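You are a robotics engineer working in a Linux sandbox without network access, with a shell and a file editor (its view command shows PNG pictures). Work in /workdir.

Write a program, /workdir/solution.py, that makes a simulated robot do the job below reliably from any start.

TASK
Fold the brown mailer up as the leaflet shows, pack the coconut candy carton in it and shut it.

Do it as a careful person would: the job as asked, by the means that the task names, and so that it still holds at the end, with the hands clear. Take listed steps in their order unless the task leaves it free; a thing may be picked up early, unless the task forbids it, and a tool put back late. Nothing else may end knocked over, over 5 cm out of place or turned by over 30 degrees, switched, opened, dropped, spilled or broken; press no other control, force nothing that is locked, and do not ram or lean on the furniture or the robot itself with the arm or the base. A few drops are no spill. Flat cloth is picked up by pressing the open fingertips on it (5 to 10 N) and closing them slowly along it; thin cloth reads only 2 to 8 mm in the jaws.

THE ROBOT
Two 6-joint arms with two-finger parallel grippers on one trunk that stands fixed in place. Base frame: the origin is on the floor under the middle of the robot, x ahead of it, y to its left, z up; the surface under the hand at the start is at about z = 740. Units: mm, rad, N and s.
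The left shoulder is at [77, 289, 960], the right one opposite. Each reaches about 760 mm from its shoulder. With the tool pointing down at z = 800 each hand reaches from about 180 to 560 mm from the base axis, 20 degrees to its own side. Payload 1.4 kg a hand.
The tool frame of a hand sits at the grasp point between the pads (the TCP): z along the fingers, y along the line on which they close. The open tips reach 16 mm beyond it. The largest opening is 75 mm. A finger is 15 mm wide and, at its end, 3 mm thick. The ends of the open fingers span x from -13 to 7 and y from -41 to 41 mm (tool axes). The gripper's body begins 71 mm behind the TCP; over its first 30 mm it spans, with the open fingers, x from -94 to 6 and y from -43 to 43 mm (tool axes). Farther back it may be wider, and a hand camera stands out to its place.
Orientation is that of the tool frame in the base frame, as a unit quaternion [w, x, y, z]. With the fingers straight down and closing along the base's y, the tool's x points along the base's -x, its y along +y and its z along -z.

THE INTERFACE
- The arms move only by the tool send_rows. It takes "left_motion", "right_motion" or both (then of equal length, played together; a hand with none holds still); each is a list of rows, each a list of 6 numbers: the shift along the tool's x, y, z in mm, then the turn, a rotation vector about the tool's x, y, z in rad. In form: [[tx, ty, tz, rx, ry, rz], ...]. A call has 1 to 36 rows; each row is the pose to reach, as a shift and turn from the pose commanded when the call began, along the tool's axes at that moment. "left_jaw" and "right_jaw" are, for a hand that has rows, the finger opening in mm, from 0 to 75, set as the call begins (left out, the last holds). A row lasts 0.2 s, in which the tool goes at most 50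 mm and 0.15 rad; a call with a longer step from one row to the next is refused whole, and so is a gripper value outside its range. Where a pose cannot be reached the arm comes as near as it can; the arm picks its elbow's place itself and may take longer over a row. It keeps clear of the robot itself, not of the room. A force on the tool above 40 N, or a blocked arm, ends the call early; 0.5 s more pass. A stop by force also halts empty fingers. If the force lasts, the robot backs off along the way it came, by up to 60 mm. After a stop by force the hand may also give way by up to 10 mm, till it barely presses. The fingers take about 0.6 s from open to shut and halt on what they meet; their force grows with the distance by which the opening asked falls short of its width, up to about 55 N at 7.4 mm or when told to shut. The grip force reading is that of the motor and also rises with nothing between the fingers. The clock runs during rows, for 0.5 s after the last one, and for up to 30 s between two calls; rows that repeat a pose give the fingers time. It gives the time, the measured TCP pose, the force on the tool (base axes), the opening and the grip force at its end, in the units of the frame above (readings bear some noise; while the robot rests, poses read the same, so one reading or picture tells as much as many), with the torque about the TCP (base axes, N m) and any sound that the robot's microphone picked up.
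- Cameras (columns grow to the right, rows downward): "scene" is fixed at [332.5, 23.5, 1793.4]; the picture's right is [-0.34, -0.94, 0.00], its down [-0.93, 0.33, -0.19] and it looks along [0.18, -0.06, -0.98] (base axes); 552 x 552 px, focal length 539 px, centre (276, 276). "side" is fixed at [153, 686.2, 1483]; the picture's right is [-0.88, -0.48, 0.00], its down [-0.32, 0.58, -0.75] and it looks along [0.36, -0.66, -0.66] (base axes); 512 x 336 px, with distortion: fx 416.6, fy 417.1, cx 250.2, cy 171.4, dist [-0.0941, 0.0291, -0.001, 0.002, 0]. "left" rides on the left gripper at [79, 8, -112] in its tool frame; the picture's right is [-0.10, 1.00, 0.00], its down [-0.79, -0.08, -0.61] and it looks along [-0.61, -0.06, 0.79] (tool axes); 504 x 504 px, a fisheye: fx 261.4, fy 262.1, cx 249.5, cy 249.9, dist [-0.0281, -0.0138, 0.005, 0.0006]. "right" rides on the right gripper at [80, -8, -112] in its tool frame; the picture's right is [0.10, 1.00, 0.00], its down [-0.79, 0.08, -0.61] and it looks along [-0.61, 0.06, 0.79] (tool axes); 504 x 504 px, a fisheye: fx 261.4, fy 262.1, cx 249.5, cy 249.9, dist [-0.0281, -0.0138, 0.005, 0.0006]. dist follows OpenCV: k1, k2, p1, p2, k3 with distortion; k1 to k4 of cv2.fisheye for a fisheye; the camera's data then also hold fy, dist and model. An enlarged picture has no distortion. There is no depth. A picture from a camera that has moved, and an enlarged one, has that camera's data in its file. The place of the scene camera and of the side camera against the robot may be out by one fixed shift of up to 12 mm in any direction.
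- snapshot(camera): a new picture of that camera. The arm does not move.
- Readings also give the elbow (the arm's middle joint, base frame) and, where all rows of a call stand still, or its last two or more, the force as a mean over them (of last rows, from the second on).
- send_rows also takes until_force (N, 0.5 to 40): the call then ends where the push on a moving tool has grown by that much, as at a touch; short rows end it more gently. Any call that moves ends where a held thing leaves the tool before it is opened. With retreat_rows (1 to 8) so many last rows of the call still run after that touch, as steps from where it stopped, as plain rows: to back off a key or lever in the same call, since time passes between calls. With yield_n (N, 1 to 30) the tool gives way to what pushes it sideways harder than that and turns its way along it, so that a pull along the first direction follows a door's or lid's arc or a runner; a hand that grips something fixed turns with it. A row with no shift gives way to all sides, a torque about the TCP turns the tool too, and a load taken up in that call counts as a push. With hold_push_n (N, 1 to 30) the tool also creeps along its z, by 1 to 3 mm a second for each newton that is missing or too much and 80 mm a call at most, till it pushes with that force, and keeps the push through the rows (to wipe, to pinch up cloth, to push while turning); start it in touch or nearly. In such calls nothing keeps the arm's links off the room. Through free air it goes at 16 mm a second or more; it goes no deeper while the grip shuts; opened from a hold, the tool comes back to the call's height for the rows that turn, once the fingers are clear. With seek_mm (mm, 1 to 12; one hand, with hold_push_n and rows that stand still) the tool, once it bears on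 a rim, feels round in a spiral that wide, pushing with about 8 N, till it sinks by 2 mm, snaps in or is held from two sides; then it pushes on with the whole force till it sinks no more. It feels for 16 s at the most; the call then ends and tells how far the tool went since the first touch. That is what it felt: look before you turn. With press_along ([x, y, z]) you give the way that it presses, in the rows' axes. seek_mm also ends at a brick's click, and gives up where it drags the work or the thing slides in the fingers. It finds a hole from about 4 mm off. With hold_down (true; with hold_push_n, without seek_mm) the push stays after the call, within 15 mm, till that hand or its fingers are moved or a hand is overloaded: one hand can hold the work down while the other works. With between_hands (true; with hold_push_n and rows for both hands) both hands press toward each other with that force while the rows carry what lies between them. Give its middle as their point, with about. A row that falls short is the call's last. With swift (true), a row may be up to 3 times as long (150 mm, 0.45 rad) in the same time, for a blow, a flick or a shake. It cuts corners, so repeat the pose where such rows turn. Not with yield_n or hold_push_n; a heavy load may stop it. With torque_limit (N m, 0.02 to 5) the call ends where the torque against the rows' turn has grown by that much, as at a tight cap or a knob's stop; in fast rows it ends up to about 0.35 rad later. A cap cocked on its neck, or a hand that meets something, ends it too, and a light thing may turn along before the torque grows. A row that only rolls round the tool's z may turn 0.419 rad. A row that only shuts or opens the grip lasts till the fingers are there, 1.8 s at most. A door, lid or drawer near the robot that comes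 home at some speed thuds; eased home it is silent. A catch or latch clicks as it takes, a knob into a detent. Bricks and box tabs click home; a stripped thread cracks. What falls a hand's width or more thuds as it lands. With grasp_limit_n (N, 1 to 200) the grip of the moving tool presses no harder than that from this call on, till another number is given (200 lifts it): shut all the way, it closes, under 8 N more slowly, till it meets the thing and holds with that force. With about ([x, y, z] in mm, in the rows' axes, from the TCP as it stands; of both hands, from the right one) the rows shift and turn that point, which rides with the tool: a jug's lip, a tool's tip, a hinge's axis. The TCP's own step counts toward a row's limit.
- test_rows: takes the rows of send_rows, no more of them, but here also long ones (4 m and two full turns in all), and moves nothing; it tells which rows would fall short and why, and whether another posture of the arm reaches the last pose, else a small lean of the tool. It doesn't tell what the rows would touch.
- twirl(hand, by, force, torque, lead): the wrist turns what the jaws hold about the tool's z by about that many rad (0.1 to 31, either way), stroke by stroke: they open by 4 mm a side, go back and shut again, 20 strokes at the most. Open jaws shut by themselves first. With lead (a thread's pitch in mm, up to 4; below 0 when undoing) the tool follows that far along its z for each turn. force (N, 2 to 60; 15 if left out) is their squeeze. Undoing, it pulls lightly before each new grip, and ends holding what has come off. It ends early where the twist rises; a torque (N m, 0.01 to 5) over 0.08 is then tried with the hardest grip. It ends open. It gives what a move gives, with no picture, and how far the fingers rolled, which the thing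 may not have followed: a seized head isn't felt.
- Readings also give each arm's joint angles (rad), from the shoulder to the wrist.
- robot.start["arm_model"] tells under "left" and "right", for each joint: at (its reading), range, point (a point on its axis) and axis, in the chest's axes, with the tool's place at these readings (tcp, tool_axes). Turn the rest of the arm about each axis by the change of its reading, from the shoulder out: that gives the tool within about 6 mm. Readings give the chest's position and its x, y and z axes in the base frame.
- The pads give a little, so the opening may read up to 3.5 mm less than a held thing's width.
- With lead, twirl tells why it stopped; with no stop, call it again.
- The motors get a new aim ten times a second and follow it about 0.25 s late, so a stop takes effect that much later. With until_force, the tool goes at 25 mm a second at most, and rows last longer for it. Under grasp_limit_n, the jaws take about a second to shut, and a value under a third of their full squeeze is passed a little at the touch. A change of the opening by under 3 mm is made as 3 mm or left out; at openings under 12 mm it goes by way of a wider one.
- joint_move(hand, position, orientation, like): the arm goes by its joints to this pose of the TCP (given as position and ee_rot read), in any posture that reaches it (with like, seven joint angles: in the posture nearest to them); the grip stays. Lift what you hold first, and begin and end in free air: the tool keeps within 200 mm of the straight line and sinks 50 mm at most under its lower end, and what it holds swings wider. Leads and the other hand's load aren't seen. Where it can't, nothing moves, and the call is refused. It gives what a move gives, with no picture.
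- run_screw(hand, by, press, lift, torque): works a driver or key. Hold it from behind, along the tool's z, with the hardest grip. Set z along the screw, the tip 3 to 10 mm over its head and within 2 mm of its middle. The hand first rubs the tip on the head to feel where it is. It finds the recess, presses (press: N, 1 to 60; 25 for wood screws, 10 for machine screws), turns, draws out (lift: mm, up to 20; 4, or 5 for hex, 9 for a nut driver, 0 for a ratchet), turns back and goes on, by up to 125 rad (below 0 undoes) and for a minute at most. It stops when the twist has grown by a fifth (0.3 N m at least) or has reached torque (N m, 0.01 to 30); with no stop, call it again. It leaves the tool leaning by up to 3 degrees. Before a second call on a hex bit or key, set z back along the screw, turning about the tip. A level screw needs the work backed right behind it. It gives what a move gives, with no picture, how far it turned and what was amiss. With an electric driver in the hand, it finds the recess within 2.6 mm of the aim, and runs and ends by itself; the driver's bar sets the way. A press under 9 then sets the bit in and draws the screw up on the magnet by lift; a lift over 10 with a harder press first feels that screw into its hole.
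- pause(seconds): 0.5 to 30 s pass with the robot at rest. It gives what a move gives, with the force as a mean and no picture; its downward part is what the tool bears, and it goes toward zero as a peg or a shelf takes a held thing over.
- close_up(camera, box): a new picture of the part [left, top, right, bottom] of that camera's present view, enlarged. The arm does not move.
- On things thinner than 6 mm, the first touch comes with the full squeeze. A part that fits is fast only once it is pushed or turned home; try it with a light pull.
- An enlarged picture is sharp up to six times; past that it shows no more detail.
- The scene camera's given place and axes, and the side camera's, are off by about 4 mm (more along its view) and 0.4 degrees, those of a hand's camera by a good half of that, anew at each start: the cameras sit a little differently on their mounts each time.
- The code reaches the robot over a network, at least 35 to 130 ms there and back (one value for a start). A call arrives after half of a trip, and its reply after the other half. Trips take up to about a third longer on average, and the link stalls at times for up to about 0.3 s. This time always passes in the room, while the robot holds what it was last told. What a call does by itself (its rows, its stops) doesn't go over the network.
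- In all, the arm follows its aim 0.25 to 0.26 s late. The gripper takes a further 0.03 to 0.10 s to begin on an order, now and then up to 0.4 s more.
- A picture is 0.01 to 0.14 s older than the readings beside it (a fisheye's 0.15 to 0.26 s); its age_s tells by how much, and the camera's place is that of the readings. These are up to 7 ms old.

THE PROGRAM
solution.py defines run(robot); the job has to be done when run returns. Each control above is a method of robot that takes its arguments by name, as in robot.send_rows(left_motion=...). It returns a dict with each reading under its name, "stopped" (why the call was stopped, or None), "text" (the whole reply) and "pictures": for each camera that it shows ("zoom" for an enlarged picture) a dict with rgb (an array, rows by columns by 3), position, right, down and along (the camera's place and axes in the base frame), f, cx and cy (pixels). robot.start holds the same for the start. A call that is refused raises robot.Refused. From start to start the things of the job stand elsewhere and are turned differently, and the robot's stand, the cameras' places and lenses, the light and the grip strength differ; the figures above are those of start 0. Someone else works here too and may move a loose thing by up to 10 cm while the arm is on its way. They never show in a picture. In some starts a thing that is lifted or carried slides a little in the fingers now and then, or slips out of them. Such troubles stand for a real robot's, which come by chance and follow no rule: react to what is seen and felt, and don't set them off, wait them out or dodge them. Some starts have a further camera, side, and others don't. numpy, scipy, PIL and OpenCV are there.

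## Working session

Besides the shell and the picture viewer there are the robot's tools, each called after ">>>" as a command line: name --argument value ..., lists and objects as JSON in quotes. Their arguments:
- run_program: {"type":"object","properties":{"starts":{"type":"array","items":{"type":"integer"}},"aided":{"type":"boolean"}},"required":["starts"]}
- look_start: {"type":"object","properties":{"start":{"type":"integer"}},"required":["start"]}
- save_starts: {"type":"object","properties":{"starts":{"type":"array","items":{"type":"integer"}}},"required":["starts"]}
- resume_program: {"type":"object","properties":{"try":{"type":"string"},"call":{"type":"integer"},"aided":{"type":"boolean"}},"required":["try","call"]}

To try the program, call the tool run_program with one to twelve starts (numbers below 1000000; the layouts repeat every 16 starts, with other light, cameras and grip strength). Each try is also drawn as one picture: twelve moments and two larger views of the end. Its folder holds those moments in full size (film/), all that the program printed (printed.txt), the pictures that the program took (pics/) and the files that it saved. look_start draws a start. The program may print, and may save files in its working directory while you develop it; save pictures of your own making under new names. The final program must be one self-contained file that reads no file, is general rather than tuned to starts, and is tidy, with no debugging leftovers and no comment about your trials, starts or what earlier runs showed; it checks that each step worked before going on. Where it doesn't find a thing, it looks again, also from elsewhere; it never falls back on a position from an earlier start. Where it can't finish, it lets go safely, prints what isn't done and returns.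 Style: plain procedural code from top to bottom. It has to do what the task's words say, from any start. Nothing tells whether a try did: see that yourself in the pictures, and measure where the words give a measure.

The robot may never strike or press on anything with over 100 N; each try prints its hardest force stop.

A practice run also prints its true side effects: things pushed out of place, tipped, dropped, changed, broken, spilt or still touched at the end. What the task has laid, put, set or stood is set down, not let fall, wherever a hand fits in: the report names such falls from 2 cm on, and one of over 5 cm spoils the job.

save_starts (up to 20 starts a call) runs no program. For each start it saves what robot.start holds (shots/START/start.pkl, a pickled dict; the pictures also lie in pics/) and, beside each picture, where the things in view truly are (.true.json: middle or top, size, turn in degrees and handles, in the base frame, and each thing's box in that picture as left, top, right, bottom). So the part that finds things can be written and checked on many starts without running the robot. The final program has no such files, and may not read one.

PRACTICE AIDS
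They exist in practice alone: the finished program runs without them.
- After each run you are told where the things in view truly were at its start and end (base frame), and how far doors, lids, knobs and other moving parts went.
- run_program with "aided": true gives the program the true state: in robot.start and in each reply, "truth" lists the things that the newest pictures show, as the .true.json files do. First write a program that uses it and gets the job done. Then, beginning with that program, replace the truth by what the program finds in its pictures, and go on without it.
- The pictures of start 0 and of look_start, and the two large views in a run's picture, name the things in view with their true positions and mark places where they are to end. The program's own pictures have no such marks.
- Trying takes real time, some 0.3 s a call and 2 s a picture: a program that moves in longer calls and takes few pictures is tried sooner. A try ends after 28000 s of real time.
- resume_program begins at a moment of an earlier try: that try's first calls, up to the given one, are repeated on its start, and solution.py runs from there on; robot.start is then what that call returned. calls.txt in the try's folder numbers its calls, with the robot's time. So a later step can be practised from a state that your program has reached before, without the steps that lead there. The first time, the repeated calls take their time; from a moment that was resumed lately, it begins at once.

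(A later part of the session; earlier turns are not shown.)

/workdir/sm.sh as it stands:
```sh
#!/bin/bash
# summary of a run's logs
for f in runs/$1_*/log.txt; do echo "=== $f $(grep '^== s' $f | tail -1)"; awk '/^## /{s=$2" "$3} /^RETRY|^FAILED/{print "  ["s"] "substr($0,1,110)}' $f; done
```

```bash
cd /workdir; ./sm.sh 067; grep -h "restart\|short by" runs/067_*/log.txt | cut -c1-130 | sort | uniq -c | sort -rn | head -5; grep -h -A0 "^slid" runs/067_*/log.txt | cut -c1-90
```

```text
=== runs/067_start15/log.txt == s16 call 615 t 957
  [8 fold_ears] RETRY Stopped a move ended early: stopped in row 1 (right hand): the force on the tool passed its limit at 51 
  [17 fold_wing] RETRY Failed the left wing would not stay folded
  [17 fold_wing] RETRY Failed the left wing would not stay folded
  [17 fold_wing] RETRY Failed the left wing would not stay folded
  [17 fold_wing] RETRY Failed the left wing would not stay folded
  [17 fold_wing] FAILED the left wing would not stay folded 690 {'name': 'coconut candy carton', 'centre': [448.0, -5.0, 759.0]
=== runs/067_start221/log.txt == s18 call 682 t 1054
=== runs/067_start225/log.txt == s2 call 65 t 104
  [3 place_blank] RETRY Failed the blank would not slide into place
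  [3 place_blank] RETRY Failed the blank would not slide into place
  [3 place_blank] RETRY Failed the blank would not slide into place
  [3 place_blank] RETRY Failed the blank would not slide into place
  [3 place_blank] FAILED the blank would not slide into place 401 {'name': 'coconut candy carton', 'centre': [409.0, -434.0, 756
=== runs/067_start226/log.txt == s18 call 655 t 953
=== runs/067_start229/log.txt == s18 call 691 t 1074
=== runs/067_start230/log.txt == s13 call 515 t 799
  [3 place_blank] RETRY Stopped a move ended early: out of reach
  [3 place_blank] RETRY Stopped a move ended early: out of reach
  [14 pack_carton] RETRY Failed the carton was not found
  [14 pack_carton] RETRY Failed the carton was not found
  [14 pack_carton] RETRY Failed the carton was not found
  [14 pack_carton] RETRY Failed the carton was not found
  [14 pack_carton] FAILED the carton was not found 620 {'name': 'coconut candy carton', 'centre': [349.0, -516.0, 756.0], 'size':
=== runs/067_start232/log.txt == s18 call 667 t 987
=== runs/067_start234/log.txt == s18 call 749 t 1104
  [2 park_carton] RETRY Stopped the carton slipped out of the fingers
  [2 park_carton] RETRY Stopped the carton slipped out of the fingers
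      2   , approached as far as the arm can: row 28 (row 28: the arm would meet the robot's body; short by 9.0 mm and 0.035 rad)
      1   restart stopped in row 7 (right hand): the held thing left the tool; the commanded pose is now the measured one
      1   restart stopped in row 5 (right hand): the held thing left the tool; the commanded pose is now the measured one
      1   restart stopped in row 2 (right hand): the held thing left the tool; the commanded pose is now the measured one
      1   , approached as far as the arm can: row 3 (row 3: the arm would meet the robot's body; short by 13.0 mm and 0.0 rad)
slid 12.2 14.3 l -88,-4,0.9 F-1,2,18 Linner=98 Ltop=82 
--
slid 11.6 10.4 l -87,-4,0.3 F-1,2,20 Ltop=82 Linner=98 
```

```bash
cd /workdir
for s in 225 230 232 221 229 234; do echo "$s: $(awk '/^## 3/,/^## 4|FAILED/' runs/067_start$s/log.txt | grep '^blank\|RETRY' | head -15 | sed -E 's/blank \[ *([-0-9.]+) +([-0-9.]+) *\] (-?[0-9]+).*/\1,\2,\3/; s/RETRY.*/R/' | tr '\n' ' ')"; done; echo; awk '/^## 14/,/RETRY/' runs/067_start230/log.txt | cut -c1-140; grep "^carton" runs/067_start230/log.txt | head -4; echo; awk '/^## 8/,/RETRY/' runs/067_start15/log.txt | cut -c1-170;  awk '/^## 17/,/FAILED/' runs/067_start15/log.txt | grep look | cut -c1-150
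```

```text
225: 432.3,203.7,-58 343.,-16.7,-55 317.,11.8,-46 293.4,14.5,-32 283.4,22.5,-27 368.3,14.1,-31 332.2,-4.8,-15 334.1,-3.4,-17 333.6,-1.8,-16 337.3,-3.3,-16 336.6,-6.9,-15 337.6,-6.7,-16 338.3,-1.,-15 338.6,-5.,-16 R 
230: 327.9,103.4,-56 R 327.9,103.4,-56 R 327.9,103.4,-56 324.,-6.8,-29 372.1,14.,-5 422.3,-5.7,-3 
232: 398.,232.6,-104 339.1,73.1,-104 332.3,53.4,-82 344.9,43.,-60 348.2,25.5,-29 392.4,-15.8,-2 420.,8.4,2 
221: 402.6,-17.9,-125 356.4,124.7,-125 325.9,88.8,-100 329.9,37.7,-77 325.1,13.9,-64 332.3,23.6,-43 356.5,-4.9,-13 369.3,-2.6,-8 403.2,-5.6,-2 
229: 440.6,112.5,-105 313.6,82.6,-102 328.3,58.7,-79 339.4,47.7,-58 346.8,16.1,-25 378.8,-4.7,-2 414.5,-9.3,8 396.9,11.,3 415.7,-3.2,2 
234: 442.2,182.3,-78 298.5,-16.2,-74 381.8,92.5,-72 361.2,13.3,-35 394.9,-10.8,3 427.9,10.5,-1 400.4,-7.8,-1 

## 14 pack_carton ()
look520 0.30 [err -0.5 -0.8 0.4 lid -3/-0] r 215,-70,156.7 F1,5,1  433,-4,741 -89
carton score 1.39 0.48
carton [ 349.  -431.   741.4] [ 342.3 -430.8  757.4]
gripped 0.0 r 425,-90,16.2 F-0,0,-2  
carton score 0.55 0.21
carton score 0.49 0.07
carton score 0.55 0.03
carton score 0.70 0.11
carton score 0.50 0.07
carton score 0.43 0.07
RETRY Failed the carton was not found
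carton score 1.52 0.43
carton score 1.40 0.46
carton [ 362.  -228.   740.4] [ 360.6 -230.1  756.4]
carton score 1.39 0.48

## 8 fold_ears ('right',)
grip 2.3 l -41,-62,32.2 F3,-7,0 front=91 back=81 427,0,742 4
look289 0.36 [err -1.7 -0.8 0.1 back 72/73] r 216,-68,159.1 F0,-5,-0 front=88 back=73 lid=-1 455,6,742 -89
RETRY Stopped a move ended early: stopped in row 1 (right hand): the force on the tool passed its limit at 51 N (the readings are from after the stop); the commanded pose
look620 0.38 [err -2.7 -0.3 0.6 lid -5/-5] l -217,-67,158.8 F-1,4,-0 lid=-5 
look635 0.39 [err -1.0 -1.7 -0.1 lid -5/-5] l -215,-71,159.3 F-2,2,0  452,6,742 -88
look648 0.39 [err -1.8 -0.2 0.6 lid -4/-4 Lwing 41/99] l -216,-68,159.3 F-1,2,0 Lwing=99 lid=-4 452,2,741 -90
look662 0.38 [err -0.3 -1.1 -0.5 lid -6/-6 Lwing 42/98] l -215,-72,157.2 F-2,3,0 back=89 Lwing=98 lid=-6 
look676 0.39 [err -0.9 -0.8 -0.2 lid -4/-4 Lwing 41/103] l -216,-72,160.5 F-2,4,0 back=90 Lwing=103 lid=-4 
look690 0.39 [err -0.7 -0.9 -0.0 lid -4/-4 Lwing 41/104] l -216,-70,159.3 F-2,4,0 Lwing=104 lid=-4 
```

```bash
cd /workdir; wc -l src/*; cat mk.sh final.py sm.sh
```

```text
  179 src/10_base.py
  217 src/20_move.py
   63 src/25_blank.py
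  168 src/30_see.py
  135 src/35_find.py
  159 src/37_mailer.py
  114 src/40_calib.py
  174 src/50_carton.py
   93 src/55_place.py
  286 src/60_fold.py
  175 src/65_walls.py
  151 src/70_shut.py
   94 src/80_run.py
   81 src/90_dev.py
 2089 total
#!/bin/bash
# mk.sh [resume.pkl [stop stage]]
cd /workdir; cat src/*.py > solution.py
if [ -n "$1" ] && [ "$1" != "-" ]; then echo "RESUME='/workdir/runs/$1'" >> solution.py; else echo "RESUME=None" >> solution.py; fi
echo "STOP=${2:-99}" >> solution.py
python -m pyflakes solution.py 2>/dev/null | grep -v "imported but\|redefinition"; python -c "import ast;ast.parse(open('solution.py').read())"
import glob,re,subprocess
s=''.join(open(f).read() for f in sorted(glob.glob('/workdir/src/[1-8]*.py')))
s=''.join(l for l in s.splitlines(True) if not re.match(r'\s*(note|record|checkpoint)\(',l))
open('/workdir/solution.py','w').write(s); open('/workdir/final_copy.py','w').write(s)
import ast; ast.parse(s); assert not re.search(r'TRUE|note\(|record\(|checkpoint|RESUME|pickle|open\(',s)
print(subprocess.run(['python','-m','pyflakes','/workdir/solution.py'],capture_output=True,text=True).stdout, len(s.splitlines()),'lines; longest',max(map(len,s.splitlines())))
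#!/bin/bash
# summary of a run's logs
for f in runs/$1_*/log.txt; do echo "=== $f $(grep '^== s' $f | tail -1)"; awk '/^## /{s=$2" "$3} /^RETRY|^FAILED/{print "  ["s"] "substr($0,1,110)}' $f; done
```

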